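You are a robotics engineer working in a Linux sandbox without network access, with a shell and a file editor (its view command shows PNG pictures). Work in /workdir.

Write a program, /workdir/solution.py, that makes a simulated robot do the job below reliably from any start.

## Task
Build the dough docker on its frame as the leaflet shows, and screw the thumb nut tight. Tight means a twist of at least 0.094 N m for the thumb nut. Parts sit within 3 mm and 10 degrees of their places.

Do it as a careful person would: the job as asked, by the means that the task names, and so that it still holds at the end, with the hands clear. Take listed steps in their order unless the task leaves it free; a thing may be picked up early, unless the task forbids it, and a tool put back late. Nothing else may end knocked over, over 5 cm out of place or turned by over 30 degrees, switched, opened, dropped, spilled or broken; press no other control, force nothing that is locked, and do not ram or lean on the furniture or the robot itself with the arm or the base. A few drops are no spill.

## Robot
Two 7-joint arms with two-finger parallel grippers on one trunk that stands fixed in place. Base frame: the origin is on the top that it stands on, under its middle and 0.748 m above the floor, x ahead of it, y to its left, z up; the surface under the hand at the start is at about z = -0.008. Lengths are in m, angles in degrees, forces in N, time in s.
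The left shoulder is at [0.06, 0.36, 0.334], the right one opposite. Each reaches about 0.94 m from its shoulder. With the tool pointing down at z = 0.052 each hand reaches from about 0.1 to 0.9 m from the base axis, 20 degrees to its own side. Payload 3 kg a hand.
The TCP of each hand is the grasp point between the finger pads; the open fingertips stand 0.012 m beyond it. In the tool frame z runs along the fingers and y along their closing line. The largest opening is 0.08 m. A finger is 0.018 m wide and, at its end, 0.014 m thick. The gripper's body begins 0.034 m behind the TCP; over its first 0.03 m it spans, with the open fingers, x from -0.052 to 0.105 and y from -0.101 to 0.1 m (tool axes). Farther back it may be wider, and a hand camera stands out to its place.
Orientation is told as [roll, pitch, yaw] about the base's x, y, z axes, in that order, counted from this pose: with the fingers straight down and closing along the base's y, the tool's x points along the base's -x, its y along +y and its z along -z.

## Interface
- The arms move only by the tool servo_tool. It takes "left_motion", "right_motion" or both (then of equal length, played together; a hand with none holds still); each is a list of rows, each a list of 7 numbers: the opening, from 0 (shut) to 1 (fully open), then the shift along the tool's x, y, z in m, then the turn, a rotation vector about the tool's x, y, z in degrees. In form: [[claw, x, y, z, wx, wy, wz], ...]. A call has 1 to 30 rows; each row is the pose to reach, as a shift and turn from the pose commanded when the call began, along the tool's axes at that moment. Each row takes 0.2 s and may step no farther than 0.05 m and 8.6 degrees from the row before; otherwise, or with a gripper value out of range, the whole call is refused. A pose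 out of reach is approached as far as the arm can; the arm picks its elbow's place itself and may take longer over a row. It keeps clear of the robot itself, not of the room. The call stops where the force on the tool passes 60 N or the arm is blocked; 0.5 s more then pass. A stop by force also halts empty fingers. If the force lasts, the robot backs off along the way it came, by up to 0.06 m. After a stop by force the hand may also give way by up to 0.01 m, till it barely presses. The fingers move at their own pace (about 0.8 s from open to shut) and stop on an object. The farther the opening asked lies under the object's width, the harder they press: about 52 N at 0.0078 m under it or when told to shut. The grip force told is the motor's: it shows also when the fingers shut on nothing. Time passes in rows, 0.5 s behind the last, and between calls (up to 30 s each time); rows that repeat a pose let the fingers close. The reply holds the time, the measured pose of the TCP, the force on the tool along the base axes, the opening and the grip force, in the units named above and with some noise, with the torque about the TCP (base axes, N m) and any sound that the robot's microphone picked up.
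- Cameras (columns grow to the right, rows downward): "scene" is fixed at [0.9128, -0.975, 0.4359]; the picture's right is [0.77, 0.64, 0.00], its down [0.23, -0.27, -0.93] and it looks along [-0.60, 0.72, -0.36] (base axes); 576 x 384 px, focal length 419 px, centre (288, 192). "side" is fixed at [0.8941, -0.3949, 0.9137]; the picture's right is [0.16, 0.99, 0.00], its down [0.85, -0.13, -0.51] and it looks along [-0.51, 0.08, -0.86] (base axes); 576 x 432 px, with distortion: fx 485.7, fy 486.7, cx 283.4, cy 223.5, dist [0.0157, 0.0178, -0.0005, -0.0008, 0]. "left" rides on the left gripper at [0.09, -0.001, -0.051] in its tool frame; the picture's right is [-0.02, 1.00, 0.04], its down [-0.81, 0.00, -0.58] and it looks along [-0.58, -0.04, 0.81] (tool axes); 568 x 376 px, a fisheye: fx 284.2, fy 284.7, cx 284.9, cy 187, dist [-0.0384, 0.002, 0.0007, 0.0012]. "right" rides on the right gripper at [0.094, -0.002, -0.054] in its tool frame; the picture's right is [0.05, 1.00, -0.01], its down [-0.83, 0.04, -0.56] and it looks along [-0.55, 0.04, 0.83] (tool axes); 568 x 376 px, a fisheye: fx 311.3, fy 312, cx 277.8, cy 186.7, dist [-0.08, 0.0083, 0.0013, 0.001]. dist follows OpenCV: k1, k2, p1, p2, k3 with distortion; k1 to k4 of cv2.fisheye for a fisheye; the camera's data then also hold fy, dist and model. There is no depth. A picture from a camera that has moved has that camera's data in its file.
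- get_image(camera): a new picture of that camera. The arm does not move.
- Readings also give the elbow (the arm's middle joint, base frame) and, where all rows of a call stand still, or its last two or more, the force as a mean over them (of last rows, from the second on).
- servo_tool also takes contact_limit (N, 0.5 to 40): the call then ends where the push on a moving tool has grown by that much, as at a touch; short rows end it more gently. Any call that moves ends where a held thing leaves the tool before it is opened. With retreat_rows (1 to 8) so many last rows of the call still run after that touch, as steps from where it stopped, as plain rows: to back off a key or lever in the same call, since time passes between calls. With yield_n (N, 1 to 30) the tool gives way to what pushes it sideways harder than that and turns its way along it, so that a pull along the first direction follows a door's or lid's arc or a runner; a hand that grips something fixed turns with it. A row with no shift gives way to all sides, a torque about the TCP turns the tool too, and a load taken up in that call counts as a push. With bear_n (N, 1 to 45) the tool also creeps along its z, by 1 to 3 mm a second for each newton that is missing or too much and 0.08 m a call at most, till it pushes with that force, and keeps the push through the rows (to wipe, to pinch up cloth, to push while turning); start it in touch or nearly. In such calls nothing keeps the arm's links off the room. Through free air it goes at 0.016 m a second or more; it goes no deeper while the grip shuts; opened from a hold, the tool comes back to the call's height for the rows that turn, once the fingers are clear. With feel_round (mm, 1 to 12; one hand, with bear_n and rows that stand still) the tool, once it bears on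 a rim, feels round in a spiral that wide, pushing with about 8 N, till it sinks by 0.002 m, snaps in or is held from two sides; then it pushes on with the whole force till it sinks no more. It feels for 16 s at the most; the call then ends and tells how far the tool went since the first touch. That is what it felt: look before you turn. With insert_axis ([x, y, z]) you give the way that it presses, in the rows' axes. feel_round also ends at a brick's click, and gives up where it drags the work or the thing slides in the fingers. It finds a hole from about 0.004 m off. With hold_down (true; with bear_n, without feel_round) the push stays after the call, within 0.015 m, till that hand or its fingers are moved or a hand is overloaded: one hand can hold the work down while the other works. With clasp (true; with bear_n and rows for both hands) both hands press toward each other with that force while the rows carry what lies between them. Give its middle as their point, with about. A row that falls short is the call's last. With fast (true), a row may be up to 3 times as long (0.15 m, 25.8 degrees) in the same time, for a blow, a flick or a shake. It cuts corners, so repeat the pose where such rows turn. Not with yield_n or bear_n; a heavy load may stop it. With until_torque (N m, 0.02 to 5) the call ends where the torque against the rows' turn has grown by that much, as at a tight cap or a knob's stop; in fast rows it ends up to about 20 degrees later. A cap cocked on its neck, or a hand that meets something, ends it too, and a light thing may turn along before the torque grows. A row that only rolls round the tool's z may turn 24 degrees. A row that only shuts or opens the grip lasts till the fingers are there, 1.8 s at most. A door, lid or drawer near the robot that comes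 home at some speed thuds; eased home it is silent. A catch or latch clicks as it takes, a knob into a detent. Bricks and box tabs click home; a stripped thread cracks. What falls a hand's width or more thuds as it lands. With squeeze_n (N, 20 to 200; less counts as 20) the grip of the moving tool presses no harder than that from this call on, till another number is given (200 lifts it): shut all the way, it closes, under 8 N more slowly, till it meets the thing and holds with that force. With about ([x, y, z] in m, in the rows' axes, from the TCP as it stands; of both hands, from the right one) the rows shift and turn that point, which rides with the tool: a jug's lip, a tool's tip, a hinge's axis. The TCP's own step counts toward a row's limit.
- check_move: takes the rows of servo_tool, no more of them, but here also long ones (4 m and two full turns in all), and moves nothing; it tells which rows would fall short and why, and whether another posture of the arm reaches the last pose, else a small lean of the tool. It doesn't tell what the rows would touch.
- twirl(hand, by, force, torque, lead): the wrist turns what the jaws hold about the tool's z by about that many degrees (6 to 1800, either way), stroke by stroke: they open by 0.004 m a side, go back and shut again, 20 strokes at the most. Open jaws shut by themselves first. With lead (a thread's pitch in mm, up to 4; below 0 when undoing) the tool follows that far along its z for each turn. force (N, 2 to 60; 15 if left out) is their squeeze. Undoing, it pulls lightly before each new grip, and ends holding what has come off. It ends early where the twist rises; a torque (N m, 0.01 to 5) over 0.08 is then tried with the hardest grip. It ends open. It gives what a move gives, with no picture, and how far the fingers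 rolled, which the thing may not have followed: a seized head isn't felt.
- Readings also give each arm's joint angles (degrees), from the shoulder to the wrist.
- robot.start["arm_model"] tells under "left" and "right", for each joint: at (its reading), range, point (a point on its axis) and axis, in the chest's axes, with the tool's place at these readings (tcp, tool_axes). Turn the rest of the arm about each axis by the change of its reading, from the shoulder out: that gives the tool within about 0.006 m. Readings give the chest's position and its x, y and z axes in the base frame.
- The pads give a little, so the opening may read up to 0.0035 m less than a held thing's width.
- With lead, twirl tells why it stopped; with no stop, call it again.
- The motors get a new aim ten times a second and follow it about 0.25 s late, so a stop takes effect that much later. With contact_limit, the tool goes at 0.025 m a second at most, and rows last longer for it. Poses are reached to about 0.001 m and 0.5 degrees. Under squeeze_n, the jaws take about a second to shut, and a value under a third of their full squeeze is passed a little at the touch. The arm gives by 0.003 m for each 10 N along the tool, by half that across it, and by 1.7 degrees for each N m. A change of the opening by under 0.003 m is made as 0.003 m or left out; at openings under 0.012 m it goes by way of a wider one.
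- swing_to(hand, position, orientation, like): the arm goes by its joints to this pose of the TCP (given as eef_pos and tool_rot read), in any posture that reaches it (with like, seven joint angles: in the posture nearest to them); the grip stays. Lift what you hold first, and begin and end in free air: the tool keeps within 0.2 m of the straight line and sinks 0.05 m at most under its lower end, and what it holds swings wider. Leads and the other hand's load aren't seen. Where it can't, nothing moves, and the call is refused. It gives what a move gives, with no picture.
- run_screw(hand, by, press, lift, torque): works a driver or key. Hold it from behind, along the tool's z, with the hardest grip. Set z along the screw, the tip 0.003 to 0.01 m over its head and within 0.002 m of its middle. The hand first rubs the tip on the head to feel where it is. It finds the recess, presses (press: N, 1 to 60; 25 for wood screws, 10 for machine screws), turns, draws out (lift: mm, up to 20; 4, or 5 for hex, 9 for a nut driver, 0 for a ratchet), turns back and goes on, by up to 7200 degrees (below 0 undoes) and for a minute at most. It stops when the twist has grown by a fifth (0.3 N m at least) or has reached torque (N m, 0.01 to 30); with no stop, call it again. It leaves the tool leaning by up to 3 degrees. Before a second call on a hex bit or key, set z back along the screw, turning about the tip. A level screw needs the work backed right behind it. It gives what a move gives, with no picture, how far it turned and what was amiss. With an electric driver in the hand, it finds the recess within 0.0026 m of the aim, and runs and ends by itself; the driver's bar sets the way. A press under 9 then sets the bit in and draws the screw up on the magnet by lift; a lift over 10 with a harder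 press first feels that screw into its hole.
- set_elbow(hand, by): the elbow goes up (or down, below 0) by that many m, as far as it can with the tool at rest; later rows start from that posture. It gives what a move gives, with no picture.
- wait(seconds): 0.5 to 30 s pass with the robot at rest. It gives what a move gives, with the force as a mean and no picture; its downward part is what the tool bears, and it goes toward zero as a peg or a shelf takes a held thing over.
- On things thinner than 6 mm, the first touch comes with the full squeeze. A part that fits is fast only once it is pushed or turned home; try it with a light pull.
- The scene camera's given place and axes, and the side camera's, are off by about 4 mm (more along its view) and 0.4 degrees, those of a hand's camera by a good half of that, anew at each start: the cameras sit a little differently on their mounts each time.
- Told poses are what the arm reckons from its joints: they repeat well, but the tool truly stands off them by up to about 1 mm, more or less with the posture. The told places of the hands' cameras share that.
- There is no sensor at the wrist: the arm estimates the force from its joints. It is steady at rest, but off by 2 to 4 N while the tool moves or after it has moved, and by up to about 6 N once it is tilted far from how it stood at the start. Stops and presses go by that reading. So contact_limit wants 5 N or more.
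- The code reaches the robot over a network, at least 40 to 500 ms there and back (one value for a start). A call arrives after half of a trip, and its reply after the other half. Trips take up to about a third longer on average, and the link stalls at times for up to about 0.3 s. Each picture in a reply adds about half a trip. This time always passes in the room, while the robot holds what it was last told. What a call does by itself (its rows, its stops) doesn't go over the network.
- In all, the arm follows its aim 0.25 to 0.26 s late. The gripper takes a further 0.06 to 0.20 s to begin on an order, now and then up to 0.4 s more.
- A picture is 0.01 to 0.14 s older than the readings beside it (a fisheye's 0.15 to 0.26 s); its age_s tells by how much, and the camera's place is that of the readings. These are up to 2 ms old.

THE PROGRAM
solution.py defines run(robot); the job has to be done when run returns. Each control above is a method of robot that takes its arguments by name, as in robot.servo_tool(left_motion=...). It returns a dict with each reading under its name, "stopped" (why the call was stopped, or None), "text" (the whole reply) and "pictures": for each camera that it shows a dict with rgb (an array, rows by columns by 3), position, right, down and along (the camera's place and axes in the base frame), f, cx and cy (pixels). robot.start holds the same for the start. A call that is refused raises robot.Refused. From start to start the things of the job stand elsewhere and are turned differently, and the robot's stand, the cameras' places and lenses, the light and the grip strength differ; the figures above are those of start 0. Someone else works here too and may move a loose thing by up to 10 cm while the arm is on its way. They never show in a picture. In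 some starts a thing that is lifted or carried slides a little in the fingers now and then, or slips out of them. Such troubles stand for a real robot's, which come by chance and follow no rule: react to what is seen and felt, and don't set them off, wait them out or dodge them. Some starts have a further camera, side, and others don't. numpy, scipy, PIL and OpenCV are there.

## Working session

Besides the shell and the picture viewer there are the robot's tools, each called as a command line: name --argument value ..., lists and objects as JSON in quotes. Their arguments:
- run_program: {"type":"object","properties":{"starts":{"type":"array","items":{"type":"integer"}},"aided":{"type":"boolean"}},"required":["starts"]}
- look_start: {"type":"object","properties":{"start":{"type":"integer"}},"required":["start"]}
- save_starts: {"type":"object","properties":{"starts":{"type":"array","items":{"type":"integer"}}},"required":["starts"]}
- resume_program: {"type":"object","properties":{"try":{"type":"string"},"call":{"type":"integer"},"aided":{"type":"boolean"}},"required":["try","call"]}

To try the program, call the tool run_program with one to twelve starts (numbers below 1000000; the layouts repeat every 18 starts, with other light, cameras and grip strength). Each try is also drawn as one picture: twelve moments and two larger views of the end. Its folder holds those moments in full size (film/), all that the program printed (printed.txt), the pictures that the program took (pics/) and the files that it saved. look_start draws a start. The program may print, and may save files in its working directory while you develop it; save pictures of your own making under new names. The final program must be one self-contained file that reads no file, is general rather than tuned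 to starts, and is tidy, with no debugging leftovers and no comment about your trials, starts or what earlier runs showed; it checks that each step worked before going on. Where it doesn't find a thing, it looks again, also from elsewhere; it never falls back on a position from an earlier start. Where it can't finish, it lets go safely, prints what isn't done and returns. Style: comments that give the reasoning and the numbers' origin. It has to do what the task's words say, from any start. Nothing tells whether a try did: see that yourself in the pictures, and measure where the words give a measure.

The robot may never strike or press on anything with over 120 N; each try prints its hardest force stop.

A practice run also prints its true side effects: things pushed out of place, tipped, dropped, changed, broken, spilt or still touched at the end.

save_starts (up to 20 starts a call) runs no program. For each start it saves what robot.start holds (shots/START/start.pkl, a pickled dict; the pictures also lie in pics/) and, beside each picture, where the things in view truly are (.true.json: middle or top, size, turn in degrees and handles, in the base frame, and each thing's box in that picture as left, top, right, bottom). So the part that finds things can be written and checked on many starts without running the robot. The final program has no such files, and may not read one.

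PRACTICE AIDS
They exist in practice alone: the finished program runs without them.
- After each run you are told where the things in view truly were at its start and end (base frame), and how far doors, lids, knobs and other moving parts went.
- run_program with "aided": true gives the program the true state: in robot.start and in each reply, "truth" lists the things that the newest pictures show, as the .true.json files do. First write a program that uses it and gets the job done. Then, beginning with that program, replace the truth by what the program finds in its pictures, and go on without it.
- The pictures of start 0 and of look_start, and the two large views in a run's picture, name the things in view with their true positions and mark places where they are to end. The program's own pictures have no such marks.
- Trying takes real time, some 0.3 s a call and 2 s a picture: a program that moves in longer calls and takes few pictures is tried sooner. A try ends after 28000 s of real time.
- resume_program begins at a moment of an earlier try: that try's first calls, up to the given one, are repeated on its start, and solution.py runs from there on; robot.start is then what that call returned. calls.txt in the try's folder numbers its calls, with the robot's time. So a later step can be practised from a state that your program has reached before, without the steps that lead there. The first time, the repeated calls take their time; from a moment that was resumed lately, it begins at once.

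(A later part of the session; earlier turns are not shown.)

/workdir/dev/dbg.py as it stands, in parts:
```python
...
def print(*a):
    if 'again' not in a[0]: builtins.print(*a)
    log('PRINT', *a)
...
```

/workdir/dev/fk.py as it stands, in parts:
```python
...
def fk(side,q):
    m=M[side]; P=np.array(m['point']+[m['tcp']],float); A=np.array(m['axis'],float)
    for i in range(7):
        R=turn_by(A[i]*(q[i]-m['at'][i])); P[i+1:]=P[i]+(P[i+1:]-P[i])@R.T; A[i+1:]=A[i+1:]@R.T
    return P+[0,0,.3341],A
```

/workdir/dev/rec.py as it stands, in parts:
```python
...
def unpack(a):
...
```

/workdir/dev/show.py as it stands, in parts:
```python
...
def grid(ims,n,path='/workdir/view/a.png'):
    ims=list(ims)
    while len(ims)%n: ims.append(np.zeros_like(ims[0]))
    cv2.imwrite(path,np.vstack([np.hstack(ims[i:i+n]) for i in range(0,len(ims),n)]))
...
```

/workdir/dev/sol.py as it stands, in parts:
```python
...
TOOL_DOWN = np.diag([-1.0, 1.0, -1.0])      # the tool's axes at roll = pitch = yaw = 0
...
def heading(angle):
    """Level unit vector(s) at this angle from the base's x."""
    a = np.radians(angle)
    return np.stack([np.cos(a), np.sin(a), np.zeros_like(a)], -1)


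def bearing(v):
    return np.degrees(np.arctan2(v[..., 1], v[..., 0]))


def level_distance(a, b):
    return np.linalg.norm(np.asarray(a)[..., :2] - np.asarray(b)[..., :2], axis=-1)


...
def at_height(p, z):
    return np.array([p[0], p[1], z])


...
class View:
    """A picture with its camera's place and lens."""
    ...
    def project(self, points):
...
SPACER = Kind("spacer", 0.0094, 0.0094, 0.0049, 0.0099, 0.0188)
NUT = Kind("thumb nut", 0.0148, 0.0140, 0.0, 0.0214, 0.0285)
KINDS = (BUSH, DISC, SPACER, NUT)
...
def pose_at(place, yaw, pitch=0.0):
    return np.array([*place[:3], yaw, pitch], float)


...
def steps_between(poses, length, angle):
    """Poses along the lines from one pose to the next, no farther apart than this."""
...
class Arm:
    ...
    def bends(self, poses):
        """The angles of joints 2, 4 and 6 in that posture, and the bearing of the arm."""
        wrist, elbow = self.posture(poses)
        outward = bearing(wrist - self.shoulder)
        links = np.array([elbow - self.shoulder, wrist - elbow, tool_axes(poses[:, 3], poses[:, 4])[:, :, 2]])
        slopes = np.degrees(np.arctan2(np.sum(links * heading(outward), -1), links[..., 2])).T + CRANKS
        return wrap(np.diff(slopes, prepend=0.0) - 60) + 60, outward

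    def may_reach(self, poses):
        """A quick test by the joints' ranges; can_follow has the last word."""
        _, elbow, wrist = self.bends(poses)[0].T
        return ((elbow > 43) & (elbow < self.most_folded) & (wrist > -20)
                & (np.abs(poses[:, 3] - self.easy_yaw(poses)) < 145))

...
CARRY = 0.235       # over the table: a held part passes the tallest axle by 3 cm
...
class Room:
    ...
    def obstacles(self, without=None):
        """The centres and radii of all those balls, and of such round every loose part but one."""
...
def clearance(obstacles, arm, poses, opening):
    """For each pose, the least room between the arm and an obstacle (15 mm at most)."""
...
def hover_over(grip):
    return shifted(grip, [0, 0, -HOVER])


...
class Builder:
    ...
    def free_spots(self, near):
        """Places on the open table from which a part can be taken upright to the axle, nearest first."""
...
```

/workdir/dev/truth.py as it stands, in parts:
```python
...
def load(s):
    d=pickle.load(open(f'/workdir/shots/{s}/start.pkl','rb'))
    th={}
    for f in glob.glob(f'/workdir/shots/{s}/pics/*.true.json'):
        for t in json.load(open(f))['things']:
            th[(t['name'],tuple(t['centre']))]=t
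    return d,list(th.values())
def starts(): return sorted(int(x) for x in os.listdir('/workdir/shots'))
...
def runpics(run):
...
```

```bash
cd /workdir/runs; f(){ grep -v "  swing$\|ELBOW" 018_start$1/log.txt | grep -m1 -B$3 -A$4 "$2" | cut -c1-230 | sed "s/servo_tool {'contact_limit'//"; echo; }; f 111 "did not get down" 5 6; f 116 "no hand can" 6 0; f 110 "has slid" 3 4;  f 112 "has slid" 3 7; f 114 "did not close" 4 7; for s in 108 110 113 120; do f $s "no room" 2 0; done; f 118 "no way" 2 0
```

```text
[84 139]   swing BAD [29.3, -1.8, -17.8, 136.9, -0.6, 45.0, -107.6] [  11.6   -1.8    0.   137.     0.    44.8 -107.7]
[85 141] reach spiked disc left [539.3 261.5   8.9] [-119.3    0. ] spare 9.7
[86 141] part [540.6 261.8  -4.5] k 0.981 share 0.71 spiked disc true-fit [-0.6 -1.8 -0.5] tilt 0 dyaw -0.7
[88 143] reach spiked disc left [540.6 261.8   8.9] [-119.3    0. ] spare 10.0
[90 149]   : 6} [548.5 258.7  10. ] F [-1.4, -0.6, 1.3] T [-0.01, 0.0, -0.08] w 0.066 the left forearm leant on something, up to 66 N | hardest press of base, trunk or arm so far: 66 N | stops so far: 1 
[91 151] PRINT Trying again: the fingers did not get down beside a spiked disc.
[93 153] reach spiked disc left [584.2 189.3  10.6] [-107.7  -13. ] spare 15.0
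[94 153] part [580.7 180.9  -4.5] k 0.977 share 0.64 spiked disc true-fit [-0.7 -2.9 -0.5] tilt 0 dyaw -0.3
[96 155] reach spiked disc left [580.7 180.9  10.6] [-101.7  -13. ] spare 12.2
[98 161]   : 6} [581.  180.4   8.6] F [0.7, 0.7, 2.5] T [0.08, -0.08, 0.06] w 0.066 touch
[105 172]   : 6} [596.5 188.6   9.6] F [-0.2, 0.7, 2.5] T [0.1, -0.17, 0.04] w 0.0495 touch
[110 178] reach spiked disc left [596.4 188.1   7.9] [-92.7   0. ] spare 10.6

[392 574]   : 6} [435.  179.  176.2] F [-1.9, 1.6, 2.5] T [0.15, -0.18, -0.05] w 0.0471 touch
[393 575] PRINT Trying again: a spiked disc did not go onto the axle.
[398 578] held [403.3 164.  194.2] k 0.945 share 0.44 spiked disc true-fit [ 0.7 -1.  -0.2] tilt 0 dyaw -0.4 exp [-0.4  0.  13.4] got [-0.3 -0.  13.4] rot [-0.4 -0.3  0.4]
[398 578] tip [435.  178.5 163. ] k 0.940 share 0.67 true-fit [-1.6  1.3  2. ] k 0.945 dyaw -0.0 tilt 1
[405 591] stacked [434.3 179.1 114. ] k 0.940 share 0.74 spiked disc true-fit [ 0.7 -0.1 -0. ] tilt 1 dyaw 0.1 dz -1.1 yaw 0.1
[405 591] ADD 10 spacer
[405 591] PRINT Trying again: no hand can get at a spacer.

[113 184] reach spiked disc right [247.2 -86.2  10.2] [-11.4   0. ] spare 15.0
[115 190]   : 6} [247.  -86.3   9.1] F [0.5, -0.4, 0.0] T [0.0, 0.05, 0.05] w 0.0666 touch
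[127 206] held [ 426.2 -175.2  200.1] k 0.962 share 0.40 spiked disc true-fit [-0.2  1.2 -1.1] tilt 1 dyaw -0.7 exp [ 0. -0. 13.] got [ 2.6  0.2 13. ] rot [-0.6  1.   0.7]
[127 206] PRINT Trying again: a spiked disc has slid in the fingers.
[133 218]   : 6} [284.7 -43.1  10. ] F [-0.1, -0.5, -0.1] T [-0.02, 0.02, 0.03] w 0.0484 touch
[138 224] reach spiked disc right [285.1 -43.   10.1] [79.2  0. ] spare 15.0
[139 224] part [285.2 -43.9  -3.3] k 0.976 share 0.71 spiked disc true-fit [-0.2 -0.1  0.3] tilt 0 dyaw -0.4
[141 226] reach spiked disc right [285.2 -43.9  10.1] [79.4  0. ] spare 15.0

[509 693]   : 6} [ 346.8 -116.   185. ] F [1.2, -0.1, 1.1] T [0.07, 0.12, -0.05] w 0.0507 touch
[510 694] PRINT Trying again: a spiked disc did not go onto the axle.
[515 696] held [ 311.6 -117.8  203.4] k 0.985 share 0.39 spiked disc true-fit [ 0.4  3.8 -3.4] tilt 4 dyaw 1.5 exp [ 0.6 -0.  13.2] got [ 3.   0.5 13.2] rot [ 2.2  0.5 -1.1]
[515 696] PRINT Trying again: a spiked disc has slid in the fingers.
[521 707]   : 6} [216.7 -32.8   8.4] F [0.0, -0.1, 2.1] T [0.09, 0.04, 0.06] w 0.0507 touch
[526 712] reach spiked disc right [216.5 -33.6   5.9] [86.3  0. ] spare 15.0
[527 712] part [217.1 -32.7  -7.5] k 1.012 share 0.72 spiked disc true-fit [-0.1  0.7  1.5] tilt 0 dyaw 0.0
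[529 714] reach spiked disc right [217.1 -32.7   5.9] [86.  0.] spare 15.0
[531 720]   : 6} [217.5 -32.8   4.7] F [-1.0, 1.7, -1.1] T [-0.06, 0.02, -0.01] w 0.0668 touch
[540 729] held [ 380.4 -121.   203.6] k 1.013 share 0.45 spiked disc true-fit [0.6 1.  0.4] tilt 0 dyaw -0.4 exp [-0.1 -0.  13.2] got [ 1.1  0.3 13.2] rot [ 0.4 -0.   0.2]
[540 729] tip [ 346.7 -117.5  171.7] k 1.018 share 0.62 true-fit [-0.6 -2.   2.3] k 1.017 dyaw -0.0 tilt 1

[108 174] reach spiked disc right [ 252.5 -101.9    7.3] [179.9   0. ] spare 9.5
[109 174] part [ 240.6 -102.2   -6.1] k 1.028 share 0.63 spiked disc true-fit [-0.6  0.2  0.1] tilt 0 dyaw 0.0
[111 177] reach spiked disc right [ 240.6 -102.2    7.3] [189.   0.] spare 15.0
[113 182]   : 6} [ 240.5 -102.7    6.1] F [0.0, 0.5, 2.3] T [-0.08, 0.01, -0.13] w 0.0661 touch
[117 188] PRINT Trying again: the fingers did not close on a spiked disc as they should.
[123 196]   check left hand would fall short: row 5, 6, 7, 8, 9, 10 (row 5: the arm would meet the other arm; short by 0.094 m and 0.0 degrees; another posture of the arm reaches the last pose)
[124 196]   check left hand would fall short: row 5, 6, 7, 8, 9, 10, 11 (row 5: the arm would meet the other arm; short by 0.006 m and 0.0 degrees; another posture of the arm reaches the last pose)
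[125 196]   check left hand would fall short: row 5, 6, 7, 8, 9, 10 (row 5: the arm would meet the other arm; short by 0.094 m and 3.0 degrees; another posture of the arm reaches the last pose)
[126 196]   check left hand would fall short: row 5, 6, 7, 8, 9, 10, 11 (row 5: the arm would meet the other arm; short by 0.006 m and 0.0 degrees; another posture of the arm reaches the last pose)
[127 196]   check left hand would fall short: row 5, 6, 7, 8, 9, 10 (row 5: the arm would meet the other arm; short by 0.094 m and 5.0 degrees; another posture of the arm reaches the last pose)
[128 196]   check left hand would fall short: row 5, 6, 7, 8, 9, 10, 11 (row 5: the arm would meet the other arm; short by 0.007 m and 0.0 degrees; another posture of the arm reaches the last pose)
[129 196]   check left hand would fall short: row 5, 6, 7, 8, 9, 10 (row 5: the arm would meet the other arm; short by 0.094 m and 3.0 degrees; no clear posture reaches the last pose from here; it does with the tool turned by [-4.

[471 715] reach spacer right [  55.9 -202.3    7.6] [47.5 43. ] spare 7.2
[473 720]   : 6} [  55.6 -202.4    6.9] F [-0.4, -0.2, 0.2] T [0.04, -0.4, 0.27] w 0.0325 touch
[476 724] PRINT Trying again: there is no room to set a part down.

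[213 334] reach spacer right [ 259.5 -268.6   12.5] [94.2 43. ] spare 11.5
[215 340]   : 6} [ 259.7 -267.7   11.7] F [1.3, 0.6, 0.3] T [-0.03, 0.28, 0.02] w 0.0326 touch
[218 344] PRINT Trying again: there is no room to set a part down.

[61 104] reach spacer right [435.3 176.1   6. ] [137.1 -13. ] spare 12.1
[63 109]   : 6} [435.6 175.7   6.3] F [2.5, 0.1, 0.7] T [0.01, 0.29, -0.03] w 0.0329 touch
[66 113] PRINT Trying again: there is no room to set a part down.

[260 453] reach spiked disc right [  51.4 -204.3   13.9] [55.6 30. ] spare 10.5
[262 459]   : 6} [  52.  -203.4   12.8] F [-0.1, 0.4, 1.7] T [0.12, -0.06, 0.08] w 0.0663 touch
[265 465] PRINT Trying again: there is no room to set a part down.

[51 88] reach end bush right [226.  -90.7   4.8] [43.5  0. ] spare 5.7
[53 93]   : 6} [226.6 -90.8   3.5] F [0.1, -1.6, 2.8] T [0.25, 0.24, -0.05] w 0.0362 touch
[56 98] PRINT Trying again: the right hand has no way to the axle.
```

```bash
cd /workdir/dev; cat fk.py truth.py; ls ../runs/018_start111/film | head -30; grep -c leant ../runs/018_*/log.txt; grep leant ../runs/018_start111/log.txt | sed 's/.*up to//' | cut -c1-6 | tr '\n' ' '; grep leant ../runs/018_start111/log.txt | cut -c1-12 | tr '\n' ' '
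```

```text
from sol import *; from truth import *
M=load(0)[0]['arm_model']
def fk(side,q):
    m=M[side]; P=np.array(m['point']+[m['tcp']],float); A=np.array(m['axis'],float)
    for i in range(7):
        R=turn_by(A[i]*(q[i]-m['at'][i])); P[i+1:]=P[i]+(P[i+1:]-P[i])@R.T; A[i+1:]=A[i+1:]@R.T
    return P+[0,0,.3341],A
import pickle, json, glob, os
def load(s):
    d=pickle.load(open(f'/workdir/shots/{s}/start.pkl','rb'))
    th={}
    for f in glob.glob(f'/workdir/shots/{s}/pics/*.true.json'):
        for t in json.load(open(f))['things']:
            th[(t['name'],tuple(t['centre']))]=t
    return d,list(th.values())
def starts(): return sorted(int(x) for x in os.listdir('/workdir/shots'))
import numpy as np, cv2
def runpics(run):
    out=[]
    for f in sorted(glob.glob(f'/workdir/runs/{run}/pics/*.png'),key=lambda f:(int(os.path.basename(f).split('_')[0]),f)):
        p=json.load(open(f[:-4]+'.json'))
        for k in('position','right','down','along','dist'):
            if k in p: p[k]=np.array(p[k])
        p['rgb']=np.ascontiguousarray(cv2.imread(f)[:,:,::-1]); p['name']=os.path.basename(f)[:-4]; out.append(p)
    return out
00_0s.png
01_50s.png
02_111s.png
03_173s.png
04_276s.png
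05_424s.png
06_647s.png
07_799s.png
08_984s.png
09_1211s.png
10_1491s.png
11_1797s.png
../runs/018_start108/log.txt:0
../runs/018_start109/log.txt:0
../runs/018_start110/log.txt:0
../runs/018_start111/log.txt:38
../runs/018_start112/log.txt:0
../runs/018_start113/log.txt:0
../runs/018_start114/log.txt:0
../runs/018_start115/log.txt:0
../runs/018_start116/log.txt:0
../runs/018_start118/log.txt:0
../runs/018_start120/log.txt:0
../runs/018_start125/log.txt:0
 66 N   67 N   66 N   67 N   61 N   67 N   66 N   66 N   67 N   67 N   65 N   67 N   67 N   67 N   67 N   63 N   67 N   61 N   63 N   65 N   67 N   67 N   61 N   66 N   70 N   68 N   68 N   68 N   65 N   67 N   65 N   67 N   64 N   68 N   65 N   66 N   68 N   64 N  [90 149]   s [871 1163]   [879 1174]   [1074 1430]  [1082 1441]  [1090 1451]  [1098 1462]  [1106 1473]  [1114 1483]  [1122 1494]  [1130 1505]  [1138 1515]  [1146 1526]  [1154 1537]  [1162 1548]  [1170 1558]  [1178 1569]  [1186 1580]  [1194 1590]  [1202 1602]  [1210 1612]  [1218 1623]  [1226 1634]  [1234 1644]  [1242 1655]  [1250 1666]  [1258 1677]  [1266 1687]  [1274 1698]  [1282 1709]  [1290 1720]  [1298 1731]  [1306 1742]  [1314 1752]  [1322 1763]  [1330 1774]  [1338 1785]  [1346 1796]  
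```

```bash
cd /workdir/dev; python3 - <<'E'
from fk import *; from show import grid
ims=[cv2.imread('/workdir/runs/018_start111/film/10_1491s.png')]
print(ims[0].shape)
ims=[cv2.resize(ims[0],(720,480))]
for s in (3,8,2):
    d,_=load(s); v=View(d['pictures']['scene']); im=cv2.resize(np.asarray(d['pictures']['scene']['rgb'])[:,:,::-1].copy(),(720,480))
    for side in('left','right'):
        P,A=fk(side,d[side+'_joint angles']); w=P[5]; b=w+.075*heading(bearing(w-P[0])+90)
        for c,col in((w,(0,255,0)),(b,(0,0,255))):
            u=v.project(c)*1.25; cv2.circle(im,tuple(u.round().astype(int)),int(1.25*v.focal[0]*.06/((c-v.position)@v.axes[2])),col,1)
    ims.append(im)
grid(ims,2)
E
```

```text
(400, 640, 3)
```

View /workdir/view/a.png

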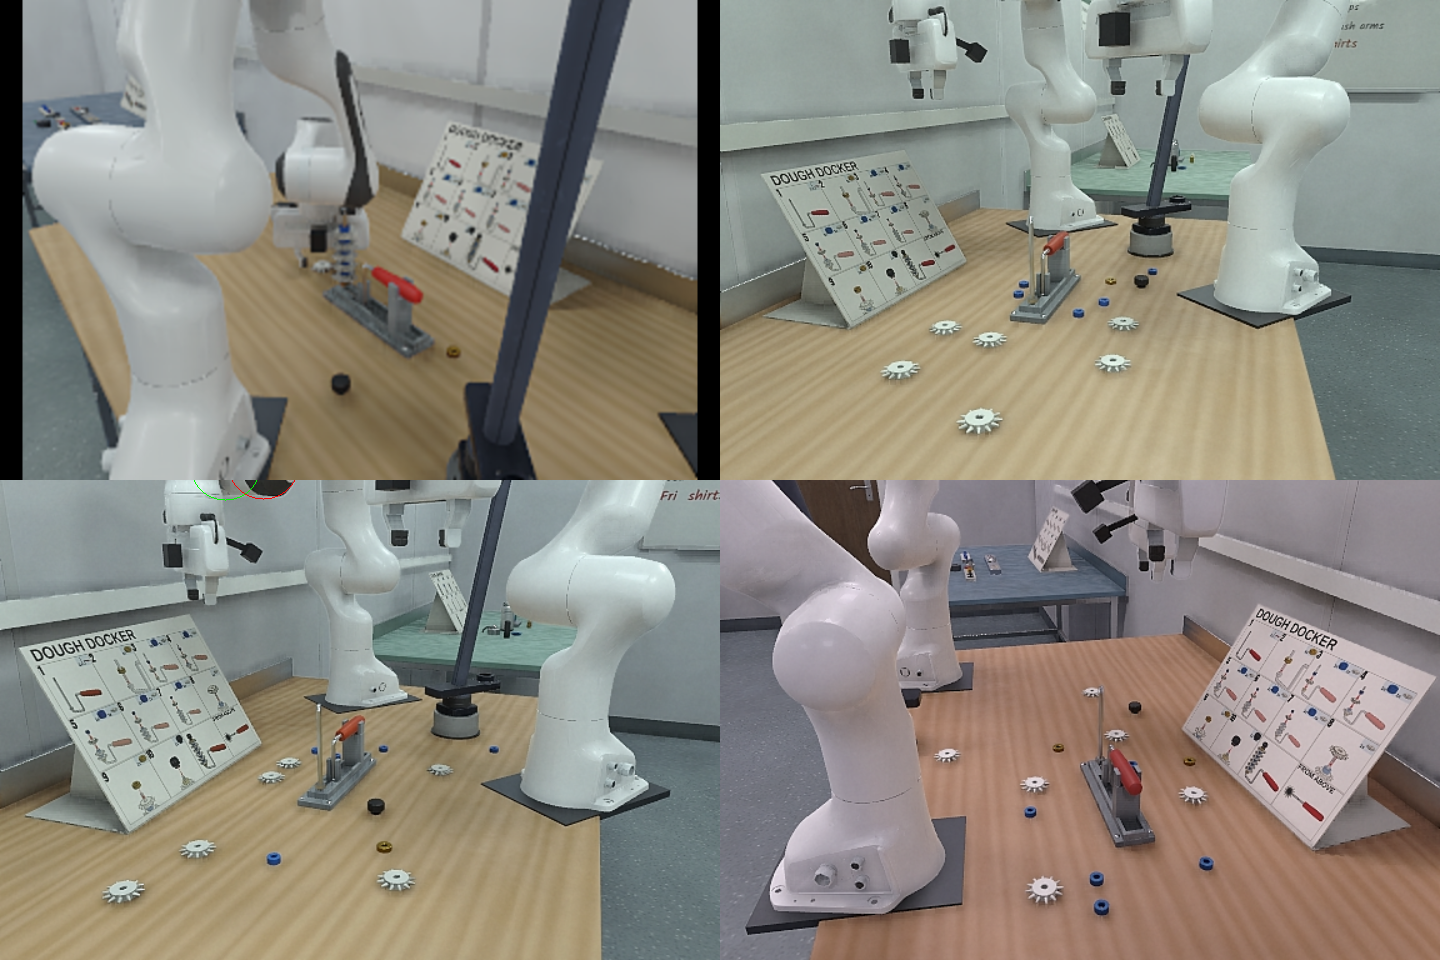

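```bash
cd /workdir/dev
cat > state.py <<'E'
from rec import *; import io,sol,glob
class U(pickle.Unpickler):
    def persistent_load(s,p):
        if p[0]=='K': return [k for k in KINDS if k.name==p[1]][0]
        if p[0]=='C': return getattr(sol,p[1])
        return unpack(s.ov)
def state(run,call=10**9):
    S=pickle.load(open(glob.glob(f'/workdir/runs/{run}*/states.pkl')[0],'rb')); c=max(k for k in S if k!='overview' and k<=call)
    u=U(io.BytesIO(S[c])); u.ov=S['overview']; b=Builder.__new__(Builder); b.__dict__.update(u.load()); return b
def nearest(room,arm,pose,opening):
    P,R=room.obstacles(); i=np.argsort(np.linalg.norm(P-pose[:3],axis=1)); 
    while len(i)>1:
        a,b=np.array_split(i,2); i=min((a,b),key=lambda j:clearance((P[j],R[j]),arm,pose[None],opening)[0])
    return P[i[0]]*1e3,R[i[0]]
E
cat > t_route.py <<'E'
from state import *
CASES=[(108,'right',[55.9,-202.3,7.6,47.5,43]),(110,'right',[259.5,-268.6,12.5,94.2,43]),(113,'right',[435.3,176.1,6,137.1,-13]),(120,'right',[51.4,-204.3,13.9,55.6,30]),(118,'right',[226,-90.7,4.8,43.5,0])]
for s,side,g in CASES:
    b=state('018_start%d'%s); room=b.room; arm=[a for a in b.arms if a.side==side][0]; g=np.array(g)*[1e-3,1e-3,1e-3,1,1]
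    p=min(room.loose,key=lambda p:level_distance(p.place,g)); room.loose.remove(p); arm.pose=hover_over(g); arm.opening=0; arm.width=p.kind.gripped
    reach=np.clip(level_distance(arm.pose,arm.shoulder),.3,.76); top=pose_at(at_height(arm.shoulder+reach*heading(bearing(arm.pose[:3]-arm.shoulder)),room.table_z+CARRY),g[3])
    ps=steps_between([arm.pose,arm.pose,top],.015,8); c=clearance(room.obstacles(),arm,ps,arm.width)
    print(s,b.arms[0].side,arm.most_folded,c*1e3,arm.may_reach(ps)*1,arm.bends(ps)[0][:,1].round(),nearest(room,arm,ps[c.argmin()],arm.width),len(b.free_spots(g[:3])))
E
python3 t_route.py
```

```text
108 right 180 [ 7.3  4.7  4.4  4.5  4.5  4.5  8.9 15.  13.9 11.1  8.2  4.2  1.1 -1.8 -4.4] [1 1 1 1 1 1 1 1 1 1 1 1 1 1 1] [166. 167. 168. 169. 170. 170. 171. 171. 171. 171. 171. 171. 171. 171. 170.] (array([-17.5,   0. , 260. ]), np.float64(0.03)) 298
110 right 180 [11.5 13.6  8.5  4.3  0.1 -4.1 -8.3 -9.5  1.9 15.  15.  15.  15.  15. ] [1 1 1 1 1 1 1 1 1 1 1 1 1 1] [164. 165. 167. 168. 169. 170. 171. 171. 171. 171. 171. 171. 170. 170.] (array([ 393.2, -165.3,  168. ]), np.float64(0.021)) 278
113 left 145 [15.  15.  15.  13.6 10.3  8.5 12.4 15.  15.  15.  15.  15. ] [1 1 1 1 1 1 1 1 1 1 1 1] [104. 104. 104. 104. 104. 104. 104. 104. 103. 103. 102. 101.] (array([390.8, 221.9, 177.3]), np.float64(0.021)) 126
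120 right 180 [ 14.9  13.3  12.5  12.2  12.5  13.3   9.5   5.1   0.4  -4.8  -9.5 -12.1 -16.4 -19.  -21.4] [1 1 1 1 1 1 1 1 1 1 1 1 1 1 1] [176. 176. 176. 176. 176. 176. 176. 175. 175. 174. 173. 172. 172. 171. 170.] (array([-20.,   0., 280.]), np.float64(0.03)) 274
118 right 180 [ 5.7 -0.2 -0.3 -0.3 -0.1  6.1 15.  15.  15.  15.  15.  15. ] [1 1 1 1 1 1 1 1 1 1 1 1] [170. 170. 171. 171. 171. 171. 171. 171. 170. 169. 169. 168.] (array([285.5, -46.4, 157.7]), np.float64(0.021)) 218
```

```bash
cd /workdir/runs; for d in 018_*; do grep "  check" $d/log.txt | sed 's/.*check \([a-z]*\) .*(row [0-9]*: \([^;]*\);.*/\1 \2/' | sort | uniq -c | sed "s/^/$d/"; done; grep -h "SHORT" 018_*/log.txt | cut -c1-120 | awk '{print $4}' | sort | uniq -c; grep "SHORT False" 018_*/log.txt | cut -c1-150; grep -c "swing BAD" 018_*/log.txt | tr '\n' ' '; grep -h "^\[[0-9 ]*\] stacked" 018_*/log.txt | sed 's/.*share \([0-9.]*\) \([a-z]*\).*/\1 \2/' | sort -n | head -5 | tr '\n' ';'; grep -h "twirl\|\] nut" 018_*/log.txt | sed "s/{'hand.*1.25}//; s/ F .*w / /; s/thumb nut//" | cut -c1-190; grep -v "  swing$\|ELBOW\|check" 018_start114/log.txt | grep -m1 -A16 "did not close" | cut -c1-200
```

```text
018_start108      1 right the arm would meet the robot's body
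018_start111      2 left the arm would meet the other arm
018_start111      4 right the arm would meet the other arm
018_start112     13 left the arm would meet the other arm
018_start114     38 left the arm would meet the other arm
018_start116      2 left joint 1 at its end (1 is at the shoulder)
018_start116      4 right the arm would meet the other arm
018_start120      3 right the arm would meet the robot's body
018_start125      6 left the arm would meet the robot's body
018_start125      2 right the arm would meet the robot's body
018_start108/log.txt:0 018_start109/log.txt:0 018_start110/log.txt:0 018_start111/log.txt:7 018_start112/log.txt:1 018_start113/log.txt:0 018_start114/log.txt:3 018_start115/log.txt:0 018_start116/log.txt:4 018_start118/log.txt:0 018_start120/log.txt:0 018_start125/log.txt:0 0.52 spiked;0.52 spiked;0.54 spiked;0.55 spiked;0.55 spiked;[877 1212]   twirl  [ 343.4 -118.6  181.2] 0.0463 ['fingers rolled'] fingers rolled: 1090.0 | strokes: 7
[888 1226] nut [ 344.6 -118.7  164.3] k 1.018 share 0.55  true-fit [-0.6 -0.3  1.7] tilt 0 depth 7.1 TRUE depth 7.0 yaw -93.0 frame yaw -49.0 tilt 0
[891 1299]   twirl  [ 343.1 -119.1  176.6] 0.0465 ['fingers rolled'] fingers rolled: 1090.0 | strokes: 7
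[902 1313] nut [ 344.1 -119.2  160.8] k 1.018 share 0.64  true-fit [-0.1  0.2  1.2] tilt 0 depth 10.6 TRUE depth 11.0 yaw -101.0 frame yaw -49.0 tilt 0
[905 1334]   twirl  [ 343.5 -119.4  174.4] 0.046 ['fingers rolled'] fingers rolled: 122.0 | strokes: 3 | stopped: the twist at the wrist rose to the torque asked for
[912 1341] nut [ 344.3 -119.   160.6] k 1.018 share 0.69  true-fit [-0.3  0.   0.4] tilt 0 depth 10.8 TRUE depth 12.0 yaw 145.0 frame yaw -49.0 tilt 0
[915 1359]   twirl  [ 344.5 -118.7  173.6] 0.046 ['fingers rolled'] fingers rolled: 2.0 | strokes: 2 | stopped: the twist at the wrist rose to the torque asked for
[921 1362] nut [ 344.  -119.1  160.4] k 1.018 share 0.70  true-fit [0.  0.1 0.6] tilt 0 depth 11.0 TRUE depth 12.0 yaw 144.0 frame yaw -49.0 tilt 0
[698 1010]   twirl  [ 328.3 -154.1  179.9] 0.0473 ['fingers rolled'] fingers rolled: 1090.0 | strokes: 7
[709 1025] nut [ 328.7 -153.8  166.7] k 1.033 share 0.64  true-fit [-0.7 -0.2  0.3] tilt 0 depth 7.6 TRUE depth 9.0 yaw -160.0 frame yaw -45.0 tilt 0
[712 1105]   twirl  [ 327.1 -151.9  175.3] 0.0473 ['fingers rolled'] fingers rolled: 1044.0 | strokes: 8 | stopped: the twist at the wrist rose to the torque asked for
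[720 1114] nut [ 332.2 -154.1  163.4] k 1.033 share 0.67  true-fit [-0.2  0.1 -0.4] tilt 1 depth 10.9 TRUE depth 13.0 yaw -94.0 frame yaw -46.0 tilt 1
[723 1132]   twirl  [ 331.7 -154.   176.9] 0.0473 ['fingers rolled'] fingers rolled: 11.0 | strokes: 2 | stopped: the twist at the wrist rose to the torque asked for
[729 1136] nut [ 332.  -154.   163.3] k 1.033 share 0.68  true-fit [ 0.  -0.  -0.3] tilt 1 depth 11.0 TRUE depth 13.0 yaw -93.0 frame yaw -46.0 tilt 1
[658 1121]   twirl  [ 386.2 -159.8  179.1] 0.0468 ['fingers rolled'] fingers rolled: 1040.0 | strokes: 7
[667 1132] nut [ 386.1 -160.   167. ] k 1.006 share 0.56  true-fit [-0.1 -0.   0. ] tilt 0 depth 6.8 TRUE depth 8.0 yaw 26.0 frame yaw -39.0 tilt 0
[670 1206]   twirl  [ 386.9 -160.4  175.6] 0.0468 ['fingers rolled'] fingers rolled: 1040.0 | strokes: 7
[678 1216] nut [ 386.7 -160.4  163.6] k 1.006 share 0.55  true-fit [ 0.3 -0.6 -0.6] tilt 0 depth 10.2 TRUE depth 12.0 yaw 69.0 frame yaw -39.0 tilt 0
[681 1239]   twirl  [ 387.  -160.1  177.3] 0.0468 ['fingers rolled'] fingers rolled: 100.0 | strokes: 3 | stopped: the twist at the wrist rose to the torque asked for
[689 1249] nut [ 387.  -159.3  162.8] k 1.006 share 0.58  true-fit [ 0.  -0.7  0.2] tilt 0 depth 11.0 TRUE depth 12.0 yaw -58.0 frame yaw -39.0 tilt 0
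[692 1268]   twirl  [ 387.2 -159.1  176.6] 0.0456 ['fingers rolled'] fingers rolled: 18.0 | strokes: 2 | stopped: the twist at the wrist rose to the torque asked for
[698 1274] nut [ 388.5 -158.   162.8] k 1.006 share 0.50  true-fit [-0.5 -1.   0.2] tilt 1 depth 11.0 TRUE depth 12.0 yaw -61.0 frame yaw -39.0 tilt 1
[117 188] PRINT Trying again: the fingers did not close on a spiked disc as they should.
[136 204] reach spiked disc right [ 188.  -224.1   10.1] [104.9  43. ] spare 10.3
[137 204]   new spiked disc [ 178.  -149.2] err 0
[137 204] part [ 189.7 -224.7   -6.1] k 1.025 share 0.65 spiked disc true-fit [-0.7 -0.3  0.1] tilt 0 dyaw 0.4
[169 211] PRINT Trying again: no hand can get at a spiked disc.
[173 221] reach spiked disc right [ 178.  -149.2   10.1] [74.9 30. ] spare 9.5
[174 221] part [ 178.  -149.2   -6.1] k 1.021 share 0.70 spiked disc true-fit [0.  0.2 0.1] tilt 0 dyaw 0.3
[176 224] reach spiked disc right [ 178.  -149.2   10.1] [68.7 30. ] spare 9.6
[178 229]   servo_tool {'contact_limit': 6} [ 178.2 -148.9    8.8] F [0.2, 0.7, 3.8] T [-0.07, -0.06, -0.14] w 0.0661 touch
[185 240]   servo_tool {'contact_limit': 6} [250.5 -21.    9.9] F [0.4, 0.7, 0.2] T [-0.14, 0.11, -0.28] w 0.0525 touch
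[190 246] reach spiked disc right [250.5 -20.4   7. ] [89.9  0. ] spare 15.0
[191 246] part [250.7 -19.9  -6.4] k 1.027 share 0.72 spiked disc true-fit [-0.7 -0.1  0.4] tilt 0 dyaw 0.3
[193 249] reach spiked disc right [250.7 -19.9   7. ] [104.7   0. ] spare 15.0
[195 254]   servo_tool {'contact_limit': 6} [251.5 -20.    6.4] F [-0.1, -0.6, 3.5] T [0.0, -0.11, -0.07] w 0.0664 touch
[204 263] held [ 363.1 -156.9  205.1] k 1.026 share 0.42 spiked disc true-fit [-0.1  0.9 -0.1] tilt 0 dyaw -0.3 exp [ 0.2 -0.  13.4] got [ 1.1  0.2 13.4] rot [-0.1  0.2  0.4]
[204 263] tip [ 328.2 -154.4  174.9] k 1.033 share 0.69 true-fit [-0.1 -0.8  1.1] k 1.031 dyaw -0.0 tilt 0
[209 273]   servo_tool {} [ 327.8 -153.   150.2] F [1.6, -0.7, 1.1] T [0.02, 0.13, -0.04] w 0.0664 heard: thud
```

```bash
cd /workdir/dev; ls ../runs/018_start115/pics ../runs/018_start109/pics | grep png | tr '\n' ' '; python3 - <<'E'
from truth import *; from show import grid
ps=[p for p in runpics('018_start115')]; a=[p for p in ps if 'left' in p['name']][-3:]
qs=runpics('018_start109'); b=[p for p in qs if 'scene' in p['name']][:1]+[p for p in qs if 'left' in p['name']][1:5]+[p for p in qs if 'right' in p['name']][1:5]
grid([cv2.resize(p['rgb'][:,:,::-1],(480,320)) for p in a+b],3)
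E
```

```text
000_left.png 000_right.png 000_scene.png 000_side.png 001_scene.png 002_side.png 003_left.png 008_left.png 010_left.png 014_left.png 016_left.png 017_right.png 021_right.png 024_right.png 027_right.png 030_right.png 031_scene.png 032_side.png 033_left.png 040_left.png 042_left.png 046_left.png 050_left.png 051_right.png 058_right.png 060_right.png 064_right.png 066_right.png 000_left.png 000_right.png 000_scene.png 000_side.png 001_scene.png 002_side.png 003_left.png 008_left.png 011_left.png 015_left.png 018_left.png 
```

View /workdir/view/a.png

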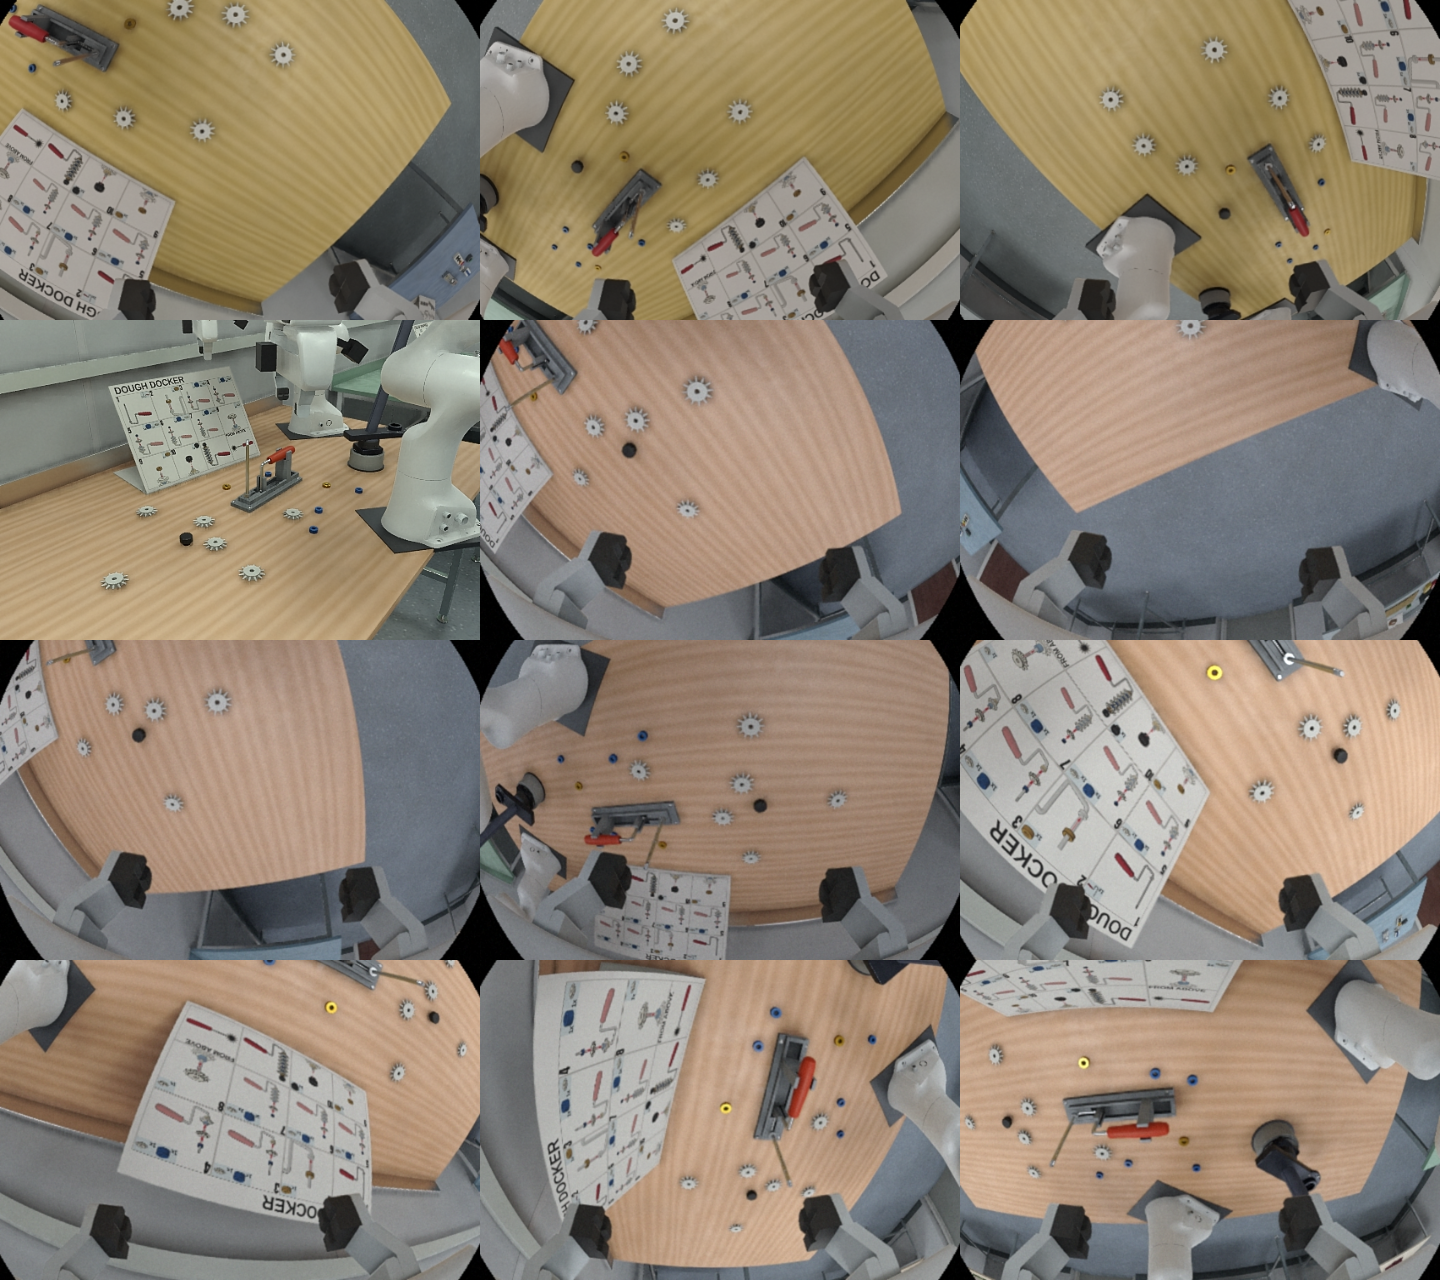

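```bash
cd /workdir/dev; cat > t_mount.py <<'E'
from sol import *; from truth import *
np.set_printoptions(precision=1,suppress=True,linewidth=200)
R=[]
def row(s,p,tcp):
    v=View(p); u=v.project(tcp+np.array([[0,0,0],[0,.04,0],[0,-.04,0]])@TOOL_DOWN.T); a=v.axes[2]@TOOL_DOWN
    return [s,u[0,1],np.degrees(np.arctan2(-a[0],a[2])),v.focal[0],*((v.position-tcp)@TOOL_DOWN*1e3)]
for s in starts():
    d,_=load(s)
    for side in('left','right'): R.append(row(s,d['pictures'][side],np.array(d[side+'_eef_pos'])))
R=np.array(R); print(len(R)); print(np.percentile(R,[0,5,50,95,100],axis=0)); print(R[np.argsort(-R[:,1])[:8]])
E
python3 t_mount.py
```

```text
94
[[  0.  283.7  29.2 279.   80.7  -6.4 -54.7]
 [  2.  297.1  29.7 284.2  82.6  -5.3 -54.4]
 [ 23.  317.8  34.4 302.6  88.4   0.4 -51.4]
 [ 60.  351.   38.8 318.4  93.4   5.4 -47.7]
 [ 62.  362.8  39.4 327.   95.4   6.3 -47.4]]
[[ 27.  362.8  30.3 314.8  91.6  -1.7 -49.3]
 [  6.  359.1  29.8 313.7  94.4  -2.1 -53.1]
 [ 19.  357.7  30.1 315.2  94.3   1.3 -53.4]
 [ 20.  354.3  30.  307.3  92.5   2.1 -50.9]
 [ 18.  353.8  29.9 319.8  92.2   6.3 -53.1]
 [  8.  349.5  32.9 307.6  88.7  -3.3 -47.7]
 [ 57.  348.2  29.5 286.2  87.1  -0.8 -50.2]
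 [  7.  346.8  29.3 309.6  84.4  -0.5 -51.9]]
```

save_starts --starts '[109,115,200,201,202,203,204,205,206,207,208,209,210,211,212,213,214,215,216,217]'

```text
shots/109: start.pkl, pics/000_scene.true.json, pics/000_right.true.json, pics/000_left.true.json, pics/000_side.true.json
shots/115: start.pkl, pics/000_scene.true.json, pics/000_right.true.json, pics/000_left.true.json, pics/000_side.true.json
shots/200: start.pkl, pics/000_scene.true.json, pics/000_right.true.json, pics/000_left.true.json, pics/000_side.true.json
shots/201: start.pkl, pics/000_scene.true.json, pics/000_right.true.json, pics/000_left.true.json, pics/000_side.true.json
shots/202: start.pkl, pics/000_scene.true.json, pics/000_right.true.json, pics/000_left.true.json, pics/000_side.true.json
shots/203: start.pkl, pics/000_scene.true.json, pics/000_right.true.json, pics/000_left.true.json, pics/000_side.true.json
shots/204: start.pkl, pics/000_scene.true.json, pics/000_right.true.json, pics/000_left.true.json, pics/000_side.true.json
shots/205: start.pkl, pics/000_scene.true.json, pics/000_right.true.json, pics/000_left.true.json, pics/000_side.true.json
shots/206: start.pkl, pics/000_scene.true.json, pics/000_right.true.json, pics/000_left.true.json, pics/000_side.true.json
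shots/207: start.pkl, pics/000_scene.true.json, pics/000_right.true.json, pics/000_left.true.json, pics/000_side.true.json
shots/208: start.pkl, pics/000_scene.true.json, pics/000_right.true.json, pics/000_left.true.json, pics/000_side.true.json
shots/209: start.pkl, pics/000_scene.true.json, pics/000_right.true.json, pics/000_left.true.json, pics/000_side.true.json
shots/210: start.pkl, pics/000_scene.true.json, pics/000_right.true.json, pics/000_left.true.json, pics/000_side.true.json
shots/211: start.pkl, pics/000_scene.true.json, pics/000_right.true.json, pics/000_left.true.json, pics/000_side.true.json
shots/212: start.pkl, pics/000_scene.true.json, pics/000_right.true.json, pics/000_left.true.json, pics/000_side.true.json
shots/213: start.pkl, pics/000_scene.true.json, pics/000_right.true.json, pics/000_left.true.json, pics/000_side.true.json
shots/214: start.pkl, pics/000_scene.true.json, pics/000_right.true.json, pics/000_left.true.json, pics/000_side.true.json
shots/215: start.pkl, pics/000_scene.true.json, pics/000_right.true.json, pics/000_left.true.json, pics/000_side.true.json
shots/216: start.pkl, pics/000_scene.true.json, pics/000_right.true.json, pics/000_left.true.json, pics/000_side.true.json
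shots/217: start.pkl, pics/000_scene.true.json, pics/000_right.true.json, pics/000_left.true.json, pics/000_side.true.json
```

```bash
cd /workdir/dev; python3 t_mount.py
```

```text
134
[[  0.  283.7  29.2 274.8  80.7  -6.4 -54.7]
 [  3.  296.1  29.8 283.7  82.5  -5.6 -54.4]
 [ 33.  319.1  34.4 302.6  88.7   0.4 -51.5]
 [214.  351.   38.9 319.7  93.6   5.5 -47.9]
 [217.  364.4  39.4 328.   95.4   6.3 -47.4]]
[[115.  364.4  29.7 301.2  89.8  -5.6 -48.5]
 [210.  362.9  29.9 303.1  92.3   1.  -50.6]
 [ 27.  362.8  30.3 314.8  91.6  -1.7 -49.3]
 [  6.  359.1  29.8 313.7  94.4  -2.1 -53.1]
 [ 19.  357.7  30.1 315.2  94.3   1.3 -53.4]
 [ 20.  354.3  30.  307.3  92.5   2.1 -50.9]
 [ 18.  353.8  29.9 319.8  92.2   6.3 -53.1]
 [  8.  349.5  32.9 307.6  88.7  -3.3 -47.7]]
```

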